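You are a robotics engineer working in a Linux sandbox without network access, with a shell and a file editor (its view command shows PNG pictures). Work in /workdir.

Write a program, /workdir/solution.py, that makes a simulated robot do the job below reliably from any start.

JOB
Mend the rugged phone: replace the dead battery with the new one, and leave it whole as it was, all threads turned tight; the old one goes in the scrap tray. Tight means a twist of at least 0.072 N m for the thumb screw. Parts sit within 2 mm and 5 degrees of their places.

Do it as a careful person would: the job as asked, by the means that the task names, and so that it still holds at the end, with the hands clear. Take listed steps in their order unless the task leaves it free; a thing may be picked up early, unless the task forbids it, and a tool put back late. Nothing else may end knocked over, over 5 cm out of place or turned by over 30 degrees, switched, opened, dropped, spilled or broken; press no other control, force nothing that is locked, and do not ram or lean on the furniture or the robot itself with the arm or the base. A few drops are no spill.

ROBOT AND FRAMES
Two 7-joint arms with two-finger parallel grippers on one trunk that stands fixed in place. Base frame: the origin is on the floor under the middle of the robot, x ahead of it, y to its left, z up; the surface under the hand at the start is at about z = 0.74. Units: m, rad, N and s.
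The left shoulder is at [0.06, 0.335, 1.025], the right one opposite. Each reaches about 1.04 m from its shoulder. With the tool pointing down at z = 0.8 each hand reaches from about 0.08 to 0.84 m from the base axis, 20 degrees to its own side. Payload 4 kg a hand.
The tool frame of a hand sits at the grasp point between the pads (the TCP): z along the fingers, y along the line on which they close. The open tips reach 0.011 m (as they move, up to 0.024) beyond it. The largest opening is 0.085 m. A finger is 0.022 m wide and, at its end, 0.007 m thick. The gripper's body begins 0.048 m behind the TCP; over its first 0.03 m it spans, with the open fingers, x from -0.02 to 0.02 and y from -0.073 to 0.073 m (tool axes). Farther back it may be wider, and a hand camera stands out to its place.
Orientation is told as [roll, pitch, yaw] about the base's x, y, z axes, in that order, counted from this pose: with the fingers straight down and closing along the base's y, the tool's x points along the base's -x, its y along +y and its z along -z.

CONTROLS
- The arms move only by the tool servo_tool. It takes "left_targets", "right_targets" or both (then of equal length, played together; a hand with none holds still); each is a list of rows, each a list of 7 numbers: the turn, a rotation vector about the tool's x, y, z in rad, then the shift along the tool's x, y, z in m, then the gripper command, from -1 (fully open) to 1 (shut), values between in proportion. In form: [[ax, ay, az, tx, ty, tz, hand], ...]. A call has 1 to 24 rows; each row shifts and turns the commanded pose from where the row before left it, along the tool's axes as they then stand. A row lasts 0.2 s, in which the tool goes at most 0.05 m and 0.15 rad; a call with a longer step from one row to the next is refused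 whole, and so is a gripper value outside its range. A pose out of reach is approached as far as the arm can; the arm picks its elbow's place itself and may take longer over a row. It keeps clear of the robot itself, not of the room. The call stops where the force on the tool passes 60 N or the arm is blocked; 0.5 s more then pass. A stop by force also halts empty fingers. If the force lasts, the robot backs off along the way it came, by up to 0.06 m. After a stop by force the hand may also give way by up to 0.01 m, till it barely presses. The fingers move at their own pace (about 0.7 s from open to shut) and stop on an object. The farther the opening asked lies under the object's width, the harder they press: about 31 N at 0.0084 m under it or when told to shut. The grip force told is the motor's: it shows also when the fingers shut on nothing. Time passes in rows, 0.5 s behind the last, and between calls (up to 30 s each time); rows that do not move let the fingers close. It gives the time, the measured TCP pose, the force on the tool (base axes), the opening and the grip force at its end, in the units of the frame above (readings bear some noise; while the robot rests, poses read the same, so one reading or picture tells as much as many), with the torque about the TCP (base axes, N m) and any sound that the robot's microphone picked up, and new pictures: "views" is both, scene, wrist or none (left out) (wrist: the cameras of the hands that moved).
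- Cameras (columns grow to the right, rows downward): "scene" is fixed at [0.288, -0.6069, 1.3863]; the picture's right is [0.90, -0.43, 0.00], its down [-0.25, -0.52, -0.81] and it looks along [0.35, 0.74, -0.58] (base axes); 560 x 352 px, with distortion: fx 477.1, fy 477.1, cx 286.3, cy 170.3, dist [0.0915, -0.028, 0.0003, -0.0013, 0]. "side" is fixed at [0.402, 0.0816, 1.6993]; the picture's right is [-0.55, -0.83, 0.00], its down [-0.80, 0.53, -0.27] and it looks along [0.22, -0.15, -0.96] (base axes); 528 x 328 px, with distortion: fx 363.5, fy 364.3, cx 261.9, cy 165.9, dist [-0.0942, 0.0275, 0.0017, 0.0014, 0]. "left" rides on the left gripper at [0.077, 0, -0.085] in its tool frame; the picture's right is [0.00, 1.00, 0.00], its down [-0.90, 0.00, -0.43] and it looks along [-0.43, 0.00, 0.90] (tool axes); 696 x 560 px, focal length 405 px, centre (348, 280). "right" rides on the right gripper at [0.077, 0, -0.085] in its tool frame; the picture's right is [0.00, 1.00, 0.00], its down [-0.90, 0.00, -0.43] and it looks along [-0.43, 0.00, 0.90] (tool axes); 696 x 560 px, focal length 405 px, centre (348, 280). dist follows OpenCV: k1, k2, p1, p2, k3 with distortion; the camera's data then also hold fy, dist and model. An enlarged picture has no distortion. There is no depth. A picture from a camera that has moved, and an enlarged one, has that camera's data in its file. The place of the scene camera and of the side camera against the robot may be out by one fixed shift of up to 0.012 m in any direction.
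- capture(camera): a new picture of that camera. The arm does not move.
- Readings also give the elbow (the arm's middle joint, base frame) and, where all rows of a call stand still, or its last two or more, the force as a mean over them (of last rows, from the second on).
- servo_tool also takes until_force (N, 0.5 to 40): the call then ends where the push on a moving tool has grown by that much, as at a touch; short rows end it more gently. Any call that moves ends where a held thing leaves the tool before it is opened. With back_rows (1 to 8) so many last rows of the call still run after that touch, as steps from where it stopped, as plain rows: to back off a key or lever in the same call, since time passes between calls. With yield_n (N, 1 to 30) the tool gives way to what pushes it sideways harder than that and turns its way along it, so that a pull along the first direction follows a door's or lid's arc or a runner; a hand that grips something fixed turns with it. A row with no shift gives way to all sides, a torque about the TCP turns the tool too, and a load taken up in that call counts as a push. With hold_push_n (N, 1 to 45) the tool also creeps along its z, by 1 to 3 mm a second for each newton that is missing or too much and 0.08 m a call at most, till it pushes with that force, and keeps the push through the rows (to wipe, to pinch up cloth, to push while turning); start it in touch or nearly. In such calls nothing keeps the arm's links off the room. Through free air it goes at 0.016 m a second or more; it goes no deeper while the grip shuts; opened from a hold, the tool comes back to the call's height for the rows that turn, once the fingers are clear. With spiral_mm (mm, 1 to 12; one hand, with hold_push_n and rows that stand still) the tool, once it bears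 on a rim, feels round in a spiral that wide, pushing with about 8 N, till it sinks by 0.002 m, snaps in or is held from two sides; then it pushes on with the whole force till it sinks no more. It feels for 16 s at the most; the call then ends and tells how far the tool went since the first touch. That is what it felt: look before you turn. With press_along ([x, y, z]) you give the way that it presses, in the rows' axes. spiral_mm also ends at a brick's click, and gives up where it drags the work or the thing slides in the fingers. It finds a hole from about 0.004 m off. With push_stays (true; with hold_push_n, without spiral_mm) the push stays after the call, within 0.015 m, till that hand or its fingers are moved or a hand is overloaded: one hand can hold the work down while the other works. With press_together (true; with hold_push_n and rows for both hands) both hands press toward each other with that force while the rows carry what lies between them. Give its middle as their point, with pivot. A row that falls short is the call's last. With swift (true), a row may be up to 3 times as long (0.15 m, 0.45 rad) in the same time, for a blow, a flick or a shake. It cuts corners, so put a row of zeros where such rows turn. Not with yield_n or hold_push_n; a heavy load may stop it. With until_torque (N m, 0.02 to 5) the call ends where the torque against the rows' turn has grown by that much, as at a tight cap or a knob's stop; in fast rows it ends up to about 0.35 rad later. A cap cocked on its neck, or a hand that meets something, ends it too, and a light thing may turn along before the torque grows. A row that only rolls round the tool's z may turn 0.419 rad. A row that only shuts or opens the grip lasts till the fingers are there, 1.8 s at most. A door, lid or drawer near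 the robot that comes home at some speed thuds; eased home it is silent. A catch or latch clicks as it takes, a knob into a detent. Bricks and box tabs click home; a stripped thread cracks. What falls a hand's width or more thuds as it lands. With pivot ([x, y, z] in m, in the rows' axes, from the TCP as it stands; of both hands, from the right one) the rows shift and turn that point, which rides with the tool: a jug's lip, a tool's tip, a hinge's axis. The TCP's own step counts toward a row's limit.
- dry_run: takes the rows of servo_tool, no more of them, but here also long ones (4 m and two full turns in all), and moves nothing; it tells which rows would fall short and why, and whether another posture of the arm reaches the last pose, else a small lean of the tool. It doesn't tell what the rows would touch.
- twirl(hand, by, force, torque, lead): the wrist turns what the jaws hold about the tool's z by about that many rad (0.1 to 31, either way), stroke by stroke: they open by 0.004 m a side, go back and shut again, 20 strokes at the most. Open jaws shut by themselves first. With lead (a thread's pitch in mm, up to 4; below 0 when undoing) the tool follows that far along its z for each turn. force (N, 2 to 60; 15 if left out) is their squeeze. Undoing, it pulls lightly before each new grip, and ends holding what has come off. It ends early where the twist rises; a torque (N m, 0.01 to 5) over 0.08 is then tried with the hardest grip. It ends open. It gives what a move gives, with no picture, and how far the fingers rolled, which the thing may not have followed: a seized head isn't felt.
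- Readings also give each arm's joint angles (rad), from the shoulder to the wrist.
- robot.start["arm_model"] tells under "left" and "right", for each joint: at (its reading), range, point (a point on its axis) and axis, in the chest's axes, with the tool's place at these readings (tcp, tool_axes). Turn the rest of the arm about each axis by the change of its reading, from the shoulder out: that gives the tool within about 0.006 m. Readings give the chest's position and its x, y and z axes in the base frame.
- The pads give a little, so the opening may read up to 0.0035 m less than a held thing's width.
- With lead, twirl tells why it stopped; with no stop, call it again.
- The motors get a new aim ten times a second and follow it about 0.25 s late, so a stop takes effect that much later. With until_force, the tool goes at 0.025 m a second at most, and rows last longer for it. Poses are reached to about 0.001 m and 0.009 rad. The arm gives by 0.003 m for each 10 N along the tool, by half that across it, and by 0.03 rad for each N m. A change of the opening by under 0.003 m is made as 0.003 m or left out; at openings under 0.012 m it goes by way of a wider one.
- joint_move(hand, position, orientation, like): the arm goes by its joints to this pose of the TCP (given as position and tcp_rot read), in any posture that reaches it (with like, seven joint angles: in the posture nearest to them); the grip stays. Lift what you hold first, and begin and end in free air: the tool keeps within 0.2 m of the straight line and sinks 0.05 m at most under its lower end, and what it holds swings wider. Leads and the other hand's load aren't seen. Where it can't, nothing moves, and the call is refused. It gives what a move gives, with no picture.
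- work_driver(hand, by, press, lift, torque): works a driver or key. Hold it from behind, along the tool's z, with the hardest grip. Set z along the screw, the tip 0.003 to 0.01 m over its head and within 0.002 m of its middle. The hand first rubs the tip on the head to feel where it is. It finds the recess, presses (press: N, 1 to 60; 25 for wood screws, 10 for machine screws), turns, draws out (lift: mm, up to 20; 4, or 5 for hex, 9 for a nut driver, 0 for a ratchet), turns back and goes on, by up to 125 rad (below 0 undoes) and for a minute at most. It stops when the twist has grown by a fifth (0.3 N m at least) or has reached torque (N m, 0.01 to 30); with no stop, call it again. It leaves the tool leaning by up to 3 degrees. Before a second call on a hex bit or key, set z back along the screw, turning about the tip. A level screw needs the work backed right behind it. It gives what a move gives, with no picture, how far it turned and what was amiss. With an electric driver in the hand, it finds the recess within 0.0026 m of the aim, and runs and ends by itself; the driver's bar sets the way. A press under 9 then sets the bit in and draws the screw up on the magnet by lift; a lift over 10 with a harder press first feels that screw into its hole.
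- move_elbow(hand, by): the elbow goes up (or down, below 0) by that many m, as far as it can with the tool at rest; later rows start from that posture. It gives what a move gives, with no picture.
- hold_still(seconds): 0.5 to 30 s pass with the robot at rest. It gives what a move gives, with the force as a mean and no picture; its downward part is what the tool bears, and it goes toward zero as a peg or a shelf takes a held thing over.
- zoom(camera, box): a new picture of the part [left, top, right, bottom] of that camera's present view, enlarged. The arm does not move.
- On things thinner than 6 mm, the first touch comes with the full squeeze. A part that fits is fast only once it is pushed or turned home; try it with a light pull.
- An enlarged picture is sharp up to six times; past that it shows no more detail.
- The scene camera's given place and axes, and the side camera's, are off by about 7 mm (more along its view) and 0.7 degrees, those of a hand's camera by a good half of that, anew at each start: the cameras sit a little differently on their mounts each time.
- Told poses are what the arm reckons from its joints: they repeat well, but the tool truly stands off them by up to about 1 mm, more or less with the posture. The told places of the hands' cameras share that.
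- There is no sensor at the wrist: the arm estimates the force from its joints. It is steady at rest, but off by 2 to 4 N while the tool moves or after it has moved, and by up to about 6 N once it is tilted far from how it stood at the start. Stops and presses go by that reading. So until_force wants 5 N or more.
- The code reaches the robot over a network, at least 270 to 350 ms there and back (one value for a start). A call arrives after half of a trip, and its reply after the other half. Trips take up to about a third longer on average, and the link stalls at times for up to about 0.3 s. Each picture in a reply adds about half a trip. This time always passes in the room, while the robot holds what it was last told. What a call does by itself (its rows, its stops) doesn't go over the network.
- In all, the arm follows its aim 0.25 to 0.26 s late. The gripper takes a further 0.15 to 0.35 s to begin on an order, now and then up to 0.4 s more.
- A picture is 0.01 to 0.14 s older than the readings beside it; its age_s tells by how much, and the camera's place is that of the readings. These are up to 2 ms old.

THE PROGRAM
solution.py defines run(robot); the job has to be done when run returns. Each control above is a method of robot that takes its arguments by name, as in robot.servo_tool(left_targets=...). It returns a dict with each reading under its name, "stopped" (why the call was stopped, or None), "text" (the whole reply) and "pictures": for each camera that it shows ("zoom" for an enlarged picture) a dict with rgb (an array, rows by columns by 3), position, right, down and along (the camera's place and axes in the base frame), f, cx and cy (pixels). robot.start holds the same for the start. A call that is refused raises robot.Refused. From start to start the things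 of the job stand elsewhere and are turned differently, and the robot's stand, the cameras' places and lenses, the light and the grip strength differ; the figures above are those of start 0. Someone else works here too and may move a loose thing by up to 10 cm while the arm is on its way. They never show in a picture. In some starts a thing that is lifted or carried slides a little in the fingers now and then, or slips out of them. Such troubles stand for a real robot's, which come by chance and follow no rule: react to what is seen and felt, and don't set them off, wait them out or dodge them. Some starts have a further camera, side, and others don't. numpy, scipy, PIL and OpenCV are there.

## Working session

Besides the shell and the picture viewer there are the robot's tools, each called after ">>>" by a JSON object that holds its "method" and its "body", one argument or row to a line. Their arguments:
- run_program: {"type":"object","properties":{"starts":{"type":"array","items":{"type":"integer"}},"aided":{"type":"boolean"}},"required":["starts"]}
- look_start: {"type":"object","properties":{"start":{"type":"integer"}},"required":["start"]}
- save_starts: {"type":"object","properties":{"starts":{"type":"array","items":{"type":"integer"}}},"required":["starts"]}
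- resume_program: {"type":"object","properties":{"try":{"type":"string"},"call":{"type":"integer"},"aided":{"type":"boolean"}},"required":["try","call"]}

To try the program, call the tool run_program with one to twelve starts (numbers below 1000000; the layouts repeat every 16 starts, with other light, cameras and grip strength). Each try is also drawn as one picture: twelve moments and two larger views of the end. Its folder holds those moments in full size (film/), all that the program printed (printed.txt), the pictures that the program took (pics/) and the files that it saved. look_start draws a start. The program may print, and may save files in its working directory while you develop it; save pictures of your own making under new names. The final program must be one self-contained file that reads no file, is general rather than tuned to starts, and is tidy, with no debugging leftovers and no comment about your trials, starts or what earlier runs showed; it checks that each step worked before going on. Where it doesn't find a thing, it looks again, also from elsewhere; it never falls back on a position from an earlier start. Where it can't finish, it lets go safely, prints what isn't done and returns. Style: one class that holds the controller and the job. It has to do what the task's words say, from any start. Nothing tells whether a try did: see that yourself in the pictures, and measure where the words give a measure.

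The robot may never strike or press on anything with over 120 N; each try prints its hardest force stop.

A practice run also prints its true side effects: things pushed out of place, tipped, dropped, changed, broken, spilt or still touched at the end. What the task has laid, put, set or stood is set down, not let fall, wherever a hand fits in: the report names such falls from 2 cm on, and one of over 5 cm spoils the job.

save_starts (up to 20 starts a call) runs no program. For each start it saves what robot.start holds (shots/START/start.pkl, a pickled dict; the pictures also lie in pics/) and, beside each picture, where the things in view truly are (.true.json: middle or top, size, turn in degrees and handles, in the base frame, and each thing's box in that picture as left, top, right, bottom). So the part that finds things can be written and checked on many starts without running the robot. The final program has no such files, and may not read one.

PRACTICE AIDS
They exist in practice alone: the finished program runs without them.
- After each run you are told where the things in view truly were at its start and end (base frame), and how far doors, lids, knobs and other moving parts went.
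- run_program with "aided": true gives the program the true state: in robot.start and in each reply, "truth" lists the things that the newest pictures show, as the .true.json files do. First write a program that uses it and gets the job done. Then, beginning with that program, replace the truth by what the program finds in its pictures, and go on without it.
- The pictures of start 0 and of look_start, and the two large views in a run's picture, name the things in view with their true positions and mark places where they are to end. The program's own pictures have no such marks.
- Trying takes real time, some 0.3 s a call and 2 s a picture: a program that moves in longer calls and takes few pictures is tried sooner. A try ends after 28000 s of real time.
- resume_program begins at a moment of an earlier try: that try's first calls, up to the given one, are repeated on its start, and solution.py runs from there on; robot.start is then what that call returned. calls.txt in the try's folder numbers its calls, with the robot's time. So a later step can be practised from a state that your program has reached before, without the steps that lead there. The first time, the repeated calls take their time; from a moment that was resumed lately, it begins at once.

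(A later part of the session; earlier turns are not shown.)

>>> {"method": "run_program", "body": {
  "starts": [259,261,262,263,267,272,274,276,280,281,285,287]
}}

```text
start 259: the program ran to its end; ended at 949 s after 370 calls; force stops 0; side effects: none; picture: runs/093_start259/film.png
truly, at the start (base frame, m): new battery middle [0.663, -0.331, 0.747], turned -57.0 degrees; back cover middle [0.619, -0.12, 0.769], turned -90.0 degrees; thumb screw middle [0.56, -0.12, 0.775], turned -90.0 degrees; thumb screw middle [0.678, -0.12, 0.775], turned -90.0 degrees; fix scrap top [0.618, 0.07, 0.744], turned -90.0 degrees; scrap tray middle [0.618, 0.07, 0.755], turned -90.0 degrees; rugged phone middle [0.628, -0.12, 0.762], turned -90.0 degrees; leaflet middle [0.87, 0.005, 0.873], turned -90.0 degrees
truly, at the end (base frame, m): new battery middle [0.61, -0.121, 0.76], turned -90.0 degrees; back cover middle [0.618, -0.121, 0.769], turned -90.0 degrees; thumb screw middle [0.559, -0.12, 0.775], turned -1.0 degrees; thumb screw middle [0.677, -0.12, 0.775], turned 3.0 degrees; dead battery middle [0.624, 0.071, 0.747], turned -90.0 degrees; fix scrap top [0.618, 0.07, 0.744], turned -90.0 degrees; rugged phone middle [0.627, -0.12, 0.762], turned -90.0 degrees; scrap tray middle [0.618, 0.07, 0.755], turned -90.0 degrees
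The phone is mended.

start 261: the program ran to its end; ended at 1005 s after 387 calls; force stops 0; side effects: none; picture: runs/093_start261/film.png
truly, at the start (base frame, m): new battery middle [0.652, -0.176, 0.747], turned -78.0 degrees; back cover middle [0.619, -0.02, 0.769], turned -90.0 degrees; thumb screw middle [0.56, -0.02, 0.775], turned -90.0 degrees; thumb screw middle [0.678, -0.02, 0.775], turned -90.0 degrees; fix scrap top [0.618, 0.17, 0.744], turned -90.0 degrees; scrap tray middle [0.618, 0.17, 0.755], turned -90.0 degrees; rugged phone middle [0.628, -0.02, 0.762], turned -90.0 degrees
truly, at the end (base frame, m): new battery middle [0.612, -0.019, 0.76], turned -91.0 degrees; back cover middle [0.62, -0.02, 0.769], turned -90.0 degrees; thumb screw middle [0.561, -0.019, 0.775], turned -8.0 degrees; thumb screw middle [0.679, -0.02, 0.775], turned -4.0 degrees; dead battery middle [0.624, 0.17, 0.747], turned -139.0 degrees; fix scrap top [0.618, 0.17, 0.744], turned -90.0 degrees; rugged phone middle [0.629, -0.02, 0.762], turned -90.0 degrees; scrap tray middle [0.618, 0.17, 0.755], turned -90.0 degrees
The phone is mended.

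start 262: the program ran to its end; ended at 1018 s after 385 calls; force stops 0; side effects: none; picture: runs/093_start262/film.png
truly, at the start (base frame, m): new battery middle [0.654, -0.189, 0.747], turned -86.0 degrees; back cover middle [0.619, -0.02, 0.769], turned -90.0 degrees; thumb screw middle [0.56, -0.02, 0.775], turned -90.0 degrees; thumb screw middle [0.678, -0.02, 0.775], turned -90.0 degrees; fix scrap top [0.618, 0.17, 0.744], turned -90.0 degrees; scrap tray middle [0.618, 0.17, 0.755], turned -90.0 degrees; rugged phone middle [0.628, -0.02, 0.762], turned -90.0 degrees; leaflet middle [0.862, -0.032, 0.873], turned -94.0 degrees
truly, at the end (base frame, m): new battery middle [0.611, -0.02, 0.76], turned -90.0 degrees; back cover middle [0.618, -0.021, 0.769], turned -90.0 degrees; thumb screw middle [0.559, -0.02, 0.775], turned -12.0 degrees; thumb screw middle [0.677, -0.02, 0.775], turned -2.0 degrees; fix scrap top [0.618, 0.17, 0.744], turned -90.0 degrees; rugged phone middle [0.627, -0.02, 0.762], turned -90.0 degrees; scrap tray middle [0.618, 0.17, 0.755], turned -90.0 degrees
Trouble: the cover slipped out of the fingers.
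The phone is mended.

start 263: the program ran to its end; ended at 1103 s after 450 calls; force stops 0; side effects: none; picture: runs/093_start263/film.png
truly, at the start (base frame, m): new battery middle [0.595, -0.185, 0.753], turned -121.0 degrees; back cover middle [0.619, -0.02, 0.769], turned -90.0 degrees; thumb screw middle [0.56, -0.02, 0.775], turned -90.0 degrees; thumb screw middle [0.678, -0.02, 0.775], turned -90.0 degrees; fix scrap top [0.618, 0.17, 0.744], turned -90.0 degrees; scrap tray middle [0.618, 0.17, 0.755], turned -90.0 degrees; rugged phone middle [0.628, -0.02, 0.762], turned -90.0 degrees
truly, at the end (base frame, m): new battery middle [0.611, -0.02, 0.76], turned -90.0 degrees; back cover middle [0.619, -0.02, 0.769], turned -91.0 degrees; thumb screw middle [0.56, -0.019, 0.775], turned -4.0 degrees; thumb screw middle [0.678, -0.02, 0.775], turned 0.0 degrees; dead battery middle [0.623, 0.173, 0.747], turned -138.0 degrees; fix scrap top [0.618, 0.17, 0.744], turned -90.0 degrees; rugged phone middle [0.628, -0.02, 0.762], turned -90.0 degrees; scrap tray middle [0.618, 0.17, 0.755], turned -90.0 degrees
The phone is mended.

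start 267: the program ran to its end; ended at 1170 s after 439 calls; force stops 0; side effects: none; picture: runs/093_start267/film.png
truly, at the start (base frame, m): new battery middle [0.767, -0.273, 0.747], turned -122.0 degrees; back cover middle [0.719, -0.07, 0.769], turned -90.0 degrees; thumb screw middle [0.66, -0.07, 0.775], turned -90.0 degrees; thumb screw middle [0.778, -0.07, 0.775], turned -90.0 degrees; fix scrap top [0.718, 0.12, 0.744], turned -90.0 degrees; scrap tray middle [0.718, 0.12, 0.755], turned -90.0 degrees; rugged phone middle [0.728, -0.07, 0.762], turned -90.0 degrees
truly, at the end (base frame, m): new battery middle [0.711, -0.069, 0.76], turned -91.0 degrees; back cover middle [0.72, -0.069, 0.769], turned -90.0 degrees; thumb screw middle [0.66, -0.069, 0.775], turned -5.0 degrees; thumb screw middle [0.778, -0.07, 0.775], turned -11.0 degrees; dead battery middle [0.728, 0.123, 0.747], turned -146.0 degrees; fix scrap top [0.718, 0.12, 0.744], turned -90.0 degrees; rugged phone middle [0.728, -0.07, 0.762], turned -90.0 degrees
The phone is mended.

start 272: the program ran to its end; ended at 1101 s after 427 calls; force stops 0; side effects: none; picture: runs/093_start272/film.png
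truly, at the start (base frame, m): new battery middle [0.683, -0.166, 0.747], turned -86.0 degrees; back cover middle [0.669, -0.02, 0.769], turned -90.0 degrees; thumb screw middle [0.61, -0.02, 0.775], turned -90.0 degrees; thumb screw middle [0.728, -0.02, 0.775], turned -90.0 degrees; fix scrap top [0.516, -0.033, 0.744], turned -90.0 degrees; scrap tray middle [0.516, -0.033, 0.755], turned -90.0 degrees; rugged phone middle [0.678, -0.02, 0.762], turned -90.0 degrees
truly, at the end (base frame, m): new battery middle [0.661, -0.02, 0.76], turned -89.0 degrees; back cover middle [0.669, -0.02, 0.769], turned -90.0 degrees; thumb screw middle [0.61, -0.02, 0.775], turned -4.0 degrees; thumb screw middle [0.728, -0.02, 0.775], turned -10.0 degrees; dead battery middle [0.52, -0.032, 0.747], turned -90.0 degrees; fix scrap top [0.516, -0.033, 0.744], turned -90.0 degrees; scrap tray middle [0.516, -0.033, 0.755], turned -90.0 degrees; rugged phone middle [0.678, -0.02, 0.762], turned -90.0 degrees
The phone is mended.

start 274: the program ran to its end; ended at 1255 s after 492 calls; force stops 0; side effects: none; picture: runs/093_start274/film.png
truly, at the start (base frame, m): new battery middle [0.735, -0.181, 0.747], turned -58.0 degrees; back cover middle [0.669, 0.03, 0.769], turned -90.0 degrees; thumb screw middle [0.61, 0.03, 0.775], turned -90.0 degrees; thumb screw middle [0.728, 0.03, 0.775], turned -90.0 degrees; fix scrap top [0.668, 0.22, 0.744], turned -90.0 degrees; scrap tray middle [0.668, 0.22, 0.755], turned -90.0 degrees; rugged phone middle [0.678, 0.03, 0.762], turned -90.0 degrees
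truly, at the end (base frame, m): new battery middle [0.661, 0.031, 0.76], turned -91.0 degrees; back cover middle [0.669, 0.03, 0.769], turned -90.0 degrees; thumb screw middle [0.61, 0.031, 0.775], turned -12.0 degrees; thumb screw middle [0.728, 0.03, 0.775], turned 3.0 degrees; dead battery middle [0.677, 0.225, 0.747], turned -138.0 degrees; fix scrap top [0.668, 0.22, 0.744], turned -90.0 degrees; rugged phone middle [0.678, 0.03, 0.762], turned -90.0 degrees; scrap tray middle [0.668, 0.22, 0.755], turned -90.0 degrees
The phone is mended.

start 276: the program ran to its end; ended at 1149 s after 444 calls; force stops 0; side effects: none; picture: runs/093_start276/film.png
truly, at the start (base frame, m): new battery middle [0.747, -0.286, 0.747], turned -65.0 degrees; back cover middle [0.719, -0.07, 0.769], turned -90.0 degrees; thumb screw middle [0.66, -0.07, 0.775], turned -90.0 degrees; thumb screw middle [0.778, -0.07, 0.775], turned -90.0 degrees; fix scrap top [0.718, 0.12, 0.744], turned -90.0 degrees; scrap tray middle [0.718, 0.12, 0.755], turned -90.0 degrees; rugged phone middle [0.728, -0.07, 0.762], turned -90.0 degrees
truly, at the end (base frame, m): new battery middle [0.711, -0.07, 0.76], turned -90.0 degrees; back cover middle [0.72, -0.069, 0.769], turned -90.0 degrees; thumb screw middle [0.66, -0.069, 0.775], turned 0.0 degrees; thumb screw middle [0.778, -0.07, 0.775], turned 38.0 degrees; dead battery middle [0.727, 0.123, 0.747], turned -145.0 degrees; fix scrap top [0.718, 0.12, 0.744], turned -90.0 degrees; rugged phone middle [0.728, -0.07, 0.762], turned -90.0 degrees
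The phone is mended.

start 280: the program ran to its end; ended at 987 s after 404 calls; force stops 0; side effects: none; picture: runs/093_start280/film.png
truly, at the start (base frame, m): new battery middle [0.589, -0.229, 0.753], turned -102.0 degrees; back cover middle [0.619, -0.07, 0.769], turned -90.0 degrees; thumb screw middle [0.56, -0.07, 0.775], turned -90.0 degrees; thumb screw middle [0.678, -0.07, 0.775], turned -90.0 degrees; fix scrap top [0.618, 0.12, 0.744], turned -90.0 degrees; rugged phone middle [0.628, -0.07, 0.762], turned -90.0 degrees; scrap tray middle [0.618, 0.12, 0.755], turned -90.0 degrees
truly, at the end (base frame, m): new battery middle [0.611, -0.07, 0.76], turned -90.0 degrees; back cover middle [0.619, -0.07, 0.769], turned -90.0 degrees; thumb screw middle [0.559, -0.069, 0.775], turned 8.0 degrees; thumb screw middle [0.677, -0.07, 0.775], turned -1.0 degrees; dead battery middle [0.624, 0.121, 0.747], turned -90.0 degrees; fix scrap top [0.618, 0.12, 0.744], turned -90.0 degrees; rugged phone middle [0.627, -0.07, 0.762], turned -90.0 degrees; scrap tray middle [0.618, 0.12, 0.755], turned -90.0 degrees
Trouble: the connector has slid in the fingers.
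The phone is mended.

start 281: the program ran to its end; ended at 1082 s after 410 calls; force stops 0; side effects: none; picture: runs/093_start281/film.png
truly, at the start (base frame, m): new battery middle [0.627, -0.174, 0.747], turned -84.0 degrees; back cover middle [0.619, 0.03, 0.769], turned -90.0 degrees; thumb screw middle [0.56, 0.03, 0.775], turned -90.0 degrees; thumb screw middle [0.678, 0.03, 0.775], turned -90.0 degrees; fix scrap top [0.618, 0.22, 0.744], turned -90.0 degrees; rugged phone middle [0.628, 0.03, 0.762], turned -90.0 degrees; scrap tray middle [0.618, 0.22, 0.755], turned -90.0 degrees; leaflet middle [0.868, -0.071, 0.873], turned -89.0 degrees
truly, at the end (base frame, m): back cover middle [0.62, 0.03, 0.769], turned -90.0 degrees; thumb screw middle [0.56, 0.031, 0.775], turned -5.0 degrees; thumb screw middle [0.678, 0.031, 0.775], turned -20.0 degrees; dead battery middle [0.629, 0.227, 0.747], turned -135.0 degrees; fix scrap top [0.618, 0.22, 0.744], turned -90.0 degrees; rugged phone middle [0.628, 0.031, 0.762], turned -90.0 degrees; scrap tray middle [0.618, 0.22, 0.755], turned -90.0 degrees
The phone is mended.

start 285: the program ran to its end; ended at 1109 s after 428 calls; force stops 0; side effects: none; picture: runs/093_start285/film.png
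truly, at the start (base frame, m): new battery middle [0.677, -0.19, 0.747], turned -76.0 degrees; back cover middle [0.669, -0.02, 0.769], turned -90.0 degrees; thumb screw middle [0.61, -0.02, 0.775], turned -90.0 degrees; thumb screw middle [0.728, -0.02, 0.775], turned -90.0 degrees; fix scrap top [0.668, 0.17, 0.744], turned -90.0 degrees; scrap tray middle [0.668, 0.17, 0.755], turned -90.0 degrees; rugged phone middle [0.678, -0.02, 0.762], turned -90.0 degrees
truly, at the end (base frame, m): new battery middle [0.662, -0.02, 0.76], turned -90.0 degrees; back cover middle [0.67, -0.019, 0.769], turned -90.0 degrees; thumb screw middle [0.611, -0.02, 0.775], turned -9.0 degrees; thumb screw middle [0.729, -0.019, 0.775], turned -15.0 degrees; dead battery middle [0.678, 0.175, 0.747], turned -141.0 degrees; fix scrap top [0.668, 0.17, 0.744], turned -90.0 degrees; rugged phone middle [0.679, -0.019, 0.762], turned -90.0 degrees; scrap tray middle [0.668, 0.17, 0.755], turned -90.0 degrees
The phone is mended.

start 287: the program ran to its end; ended at 1309 s after 498 calls; force stops 0; side effects: none; picture: runs/093_start287/film.png
truly, at the start (base frame, m): new battery middle [0.664, -0.176, 0.747], turned -92.0 degrees; back cover middle [0.669, 0.03, 0.769], turned -90.0 degrees; thumb screw middle [0.61, 0.03, 0.775], turned -90.0 degrees; thumb screw middle [0.728, 0.03, 0.775], turned -90.0 degrees; fix scrap top [0.668, 0.22, 0.744], turned -90.0 degrees; scrap tray middle [0.668, 0.22, 0.755], turned -90.0 degrees; rugged phone middle [0.678, 0.03, 0.762], turned -90.0 degrees
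truly, at the end (base frame, m): new battery middle [0.661, 0.031, 0.76], turned -90.0 degrees; back cover middle [0.668, 0.031, 0.769], turned -91.0 degrees; thumb screw middle [0.61, 0.031, 0.775], turned -15.0 degrees; thumb screw middle [0.728, 0.031, 0.775], turned 5.0 degrees; dead battery middle [0.676, 0.224, 0.747], turned -138.0 degrees; fix scrap top [0.668, 0.22, 0.744], turned -90.0 degrees; rugged phone middle [0.678, 0.031, 0.762], turned -90.0 degrees; scrap tray middle [0.668, 0.22, 0.755], turned -90.0 degrees
The phone is mended.
```

View /workdir/runs/093_start262/film.png

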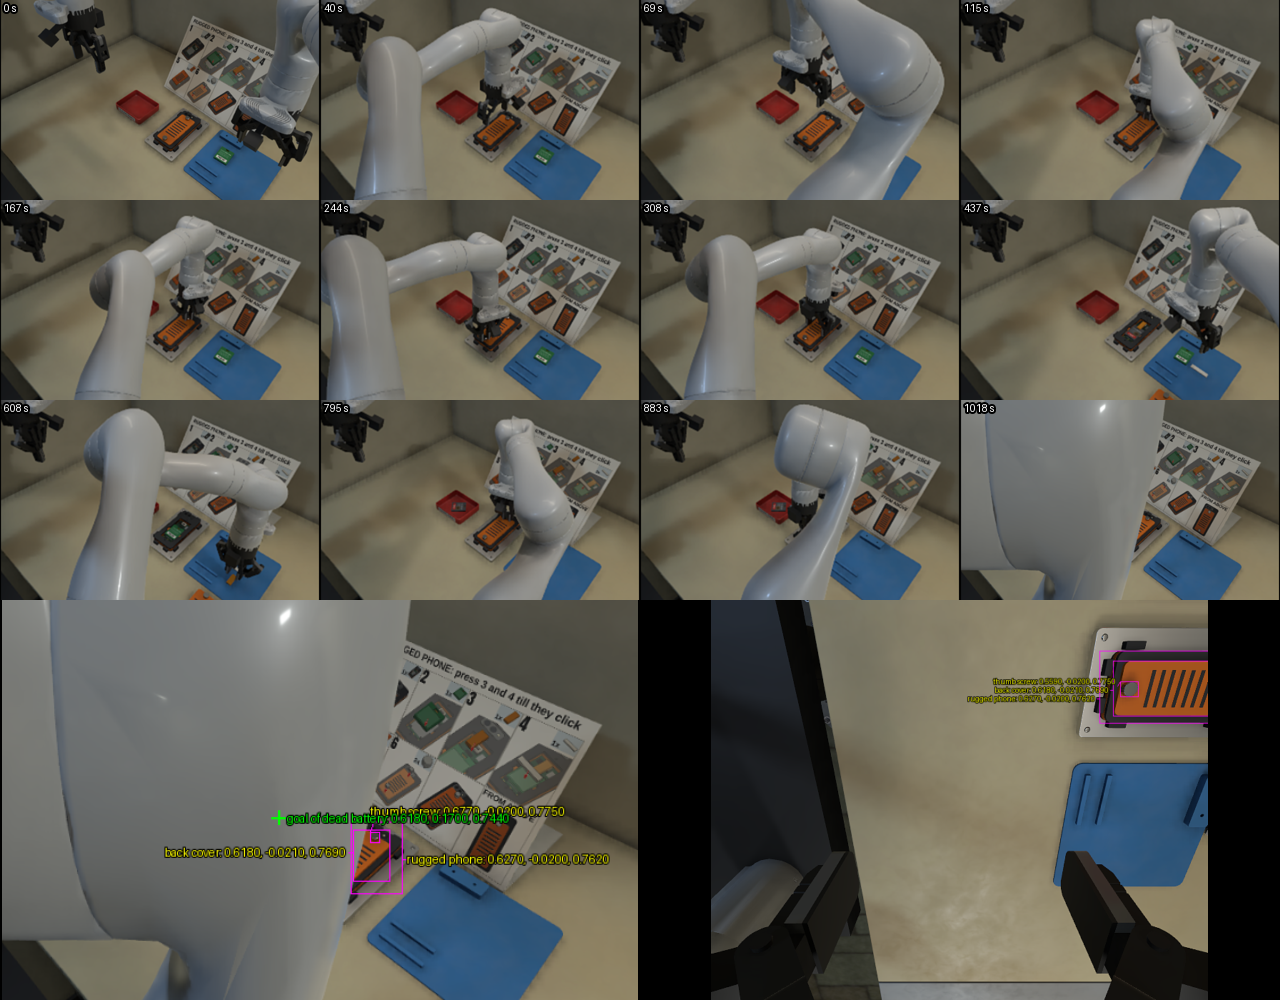

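View /workdir/runs/093_start281/film.png

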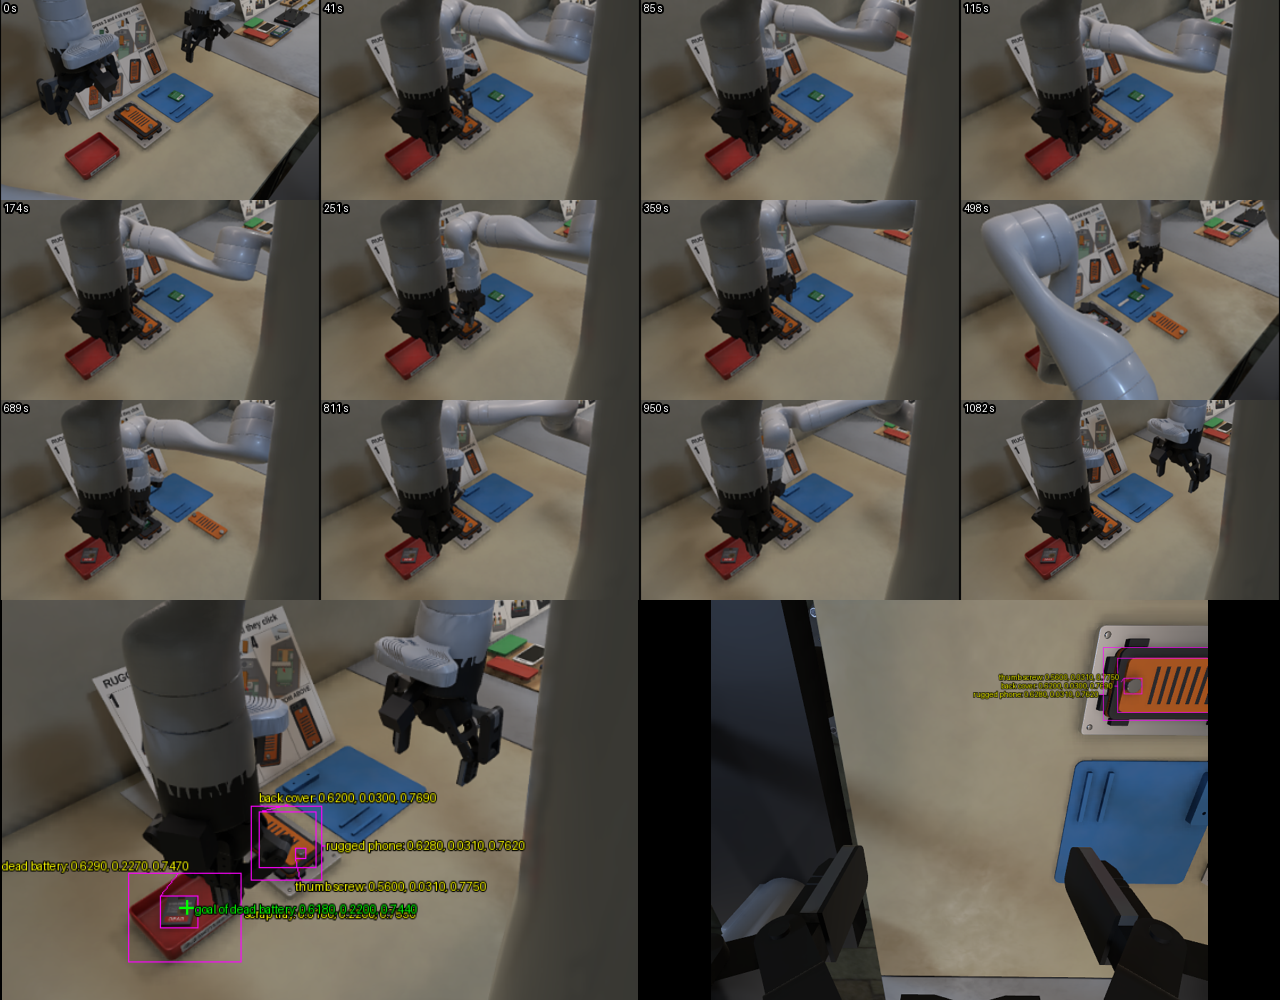

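```bash
cd /workdir; ls runs/093_start262/pics | grep png | tr '\n' ' '; echo; ls runs/093_start281/pics | grep png | tr '\n' ' '; cat mont.py raw.py | head -40
```

```text
000_left.png 000_right.png 000_scene.png 000_side.png 007_right.png 010_right.png 012_right.png 015_right.png 017_right.png 020_right.png 022_right.png 025_right.png 027_right.png 030_right.png 032_right.png 035_right.png 043_right.png 045_right.png 124_right.png 126_right.png 132_right.png 133_right.png 136_right.png 141_right.png 144_right.png 146_right.png 148_right.png 155_right.png 167_right.png 169_right.png 176_right.png 181_right.png 190_right.png 192_right.png 201_right.png 208_right.png 216_right.png 221_right.png 223_right.png 225_right.png 227_right.png 234_right.png 235_right.png 237_right.png 245_right.png 247_right.png 250_right.png 252_right.png 254_right.png 256_right.png 258_right.png 264_right.png 269_right.png 274_right.png 276_right.png 278_right.png 280_right.png 287_right.png 291_right.png 300_right.png 302_right.png 304_right.png 306_right.png 312_right.png 316_right.png 325_right.png 327_right.png 329_right.png 331_right.png 338_right.png 342_right.png 347_right.png 
000_left.png 000_right.png 000_scene.png 000_side.png 007_right.png 010_right.png 012_right.png 015_right.png 017_right.png 020_right.png 022_right.png 025_right.png 027_right.png 030_right.png 032_right.png 035_right.png 043_right.png 045_right.png 147_right.png 150_right.png 156_right.png 157_right.png 159_right.png 167_right.png 169_right.png 176_right.png 182_right.png 190_right.png 192_right.png 202_right.png 208_right.png 217_right.png 222_right.png 224_right.png 226_right.png 229_right.png 235_right.png 236_right.png 238_right.png 247_right.png 249_right.png 251_right.png 253_right.png 255_right.png 257_right.png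 259_right.png 266_right.png 270_right.png 275_right.png 277_right.png 279_right.png 282_right.png 288_right.png 292_right.png 301_right.png 303_right.png 305_right.png 307_right.png 313_right.png 317_right.png 326_right.png 328_right.png 330_right.png 332_right.png 338_right.png 343_right.png 348_right.png import cv2,numpy as np,sys
fs=sys.argv[1:]
a=[cv2.imread(f) for f in fs]
a=[x[::-1,::-1] if x.shape[0]==560 else cv2.copyMakeBorder(x,0,560-x.shape[0],0,696-x.shape[1],0) for x in a]
if len(a)>1 and len(a)%2: a.append(a[0]*0)
cv2.imwrite('/workdir/v.png',a[0] if len(a)==1 else np.vstack([np.hstack(a[i:i+2]) for i in range(0,len(a),2)]))
import sys,json,glob,cv2,numpy as np
def caps(run):
    calls=[int(l.split()[0]) for l in open(f'runs/{run}/calls.txt') if 'capture' in l]
    files=sorted(glob.glob(f'runs/{run}/pics/*_right.png'),key=lambda f:int(f.split('/')[-1].split('_')[0]))[1:]
    return dict(zip(calls,files))
if __name__=='__main__':
    C=caps(sys.argv[1]); ims=[]
    for c in sys.argv[2:]:
        f=C[int(c)]; j=json.load(open(f[:-3]+'json')); print(c,f,j['position'],j['along'])
        im=cv2.imread(f)[::-1,::-1].copy(); cv2.putText(im,c,(5,25),0,0.9,(0,255,255),2); ims.append(im)
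    while len(ims)%3 and len(ims)>3: ims.append(ims[0]*0)
    n=min(3,len(ims)); im=np.vstack([np.hstack(ims[i:i+n]) for i in range(0,len(ims),n)])
    cv2.imwrite('v.png',cv2.resize(im,None,fx=0.75,fy=0.75,interpolation=cv2.INTER_AREA) if n==3 else im)
```

```bash
cd /workdir; python mont.py runs/093_start281/pics/326_right.png runs/093_start281/pics/348_right.png runs/093_start262/pics/250_right.png runs/093_start262/pics/325_right.png; cmp job.py solution.py && echo same
```

```text
same
```

View /workdir/v.png

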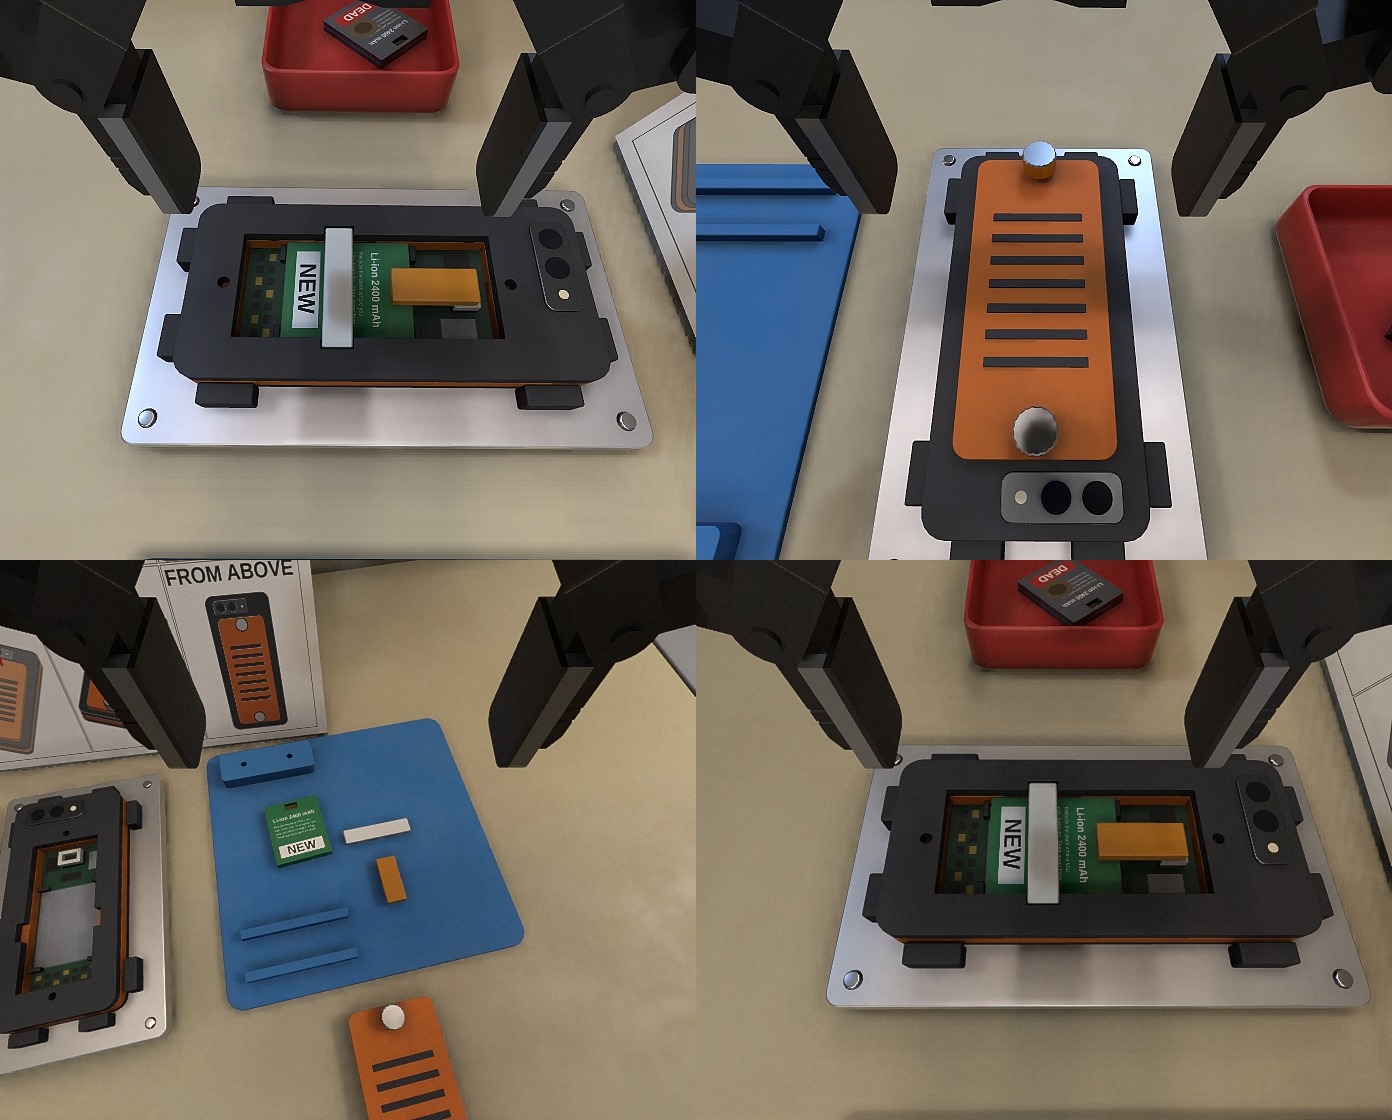

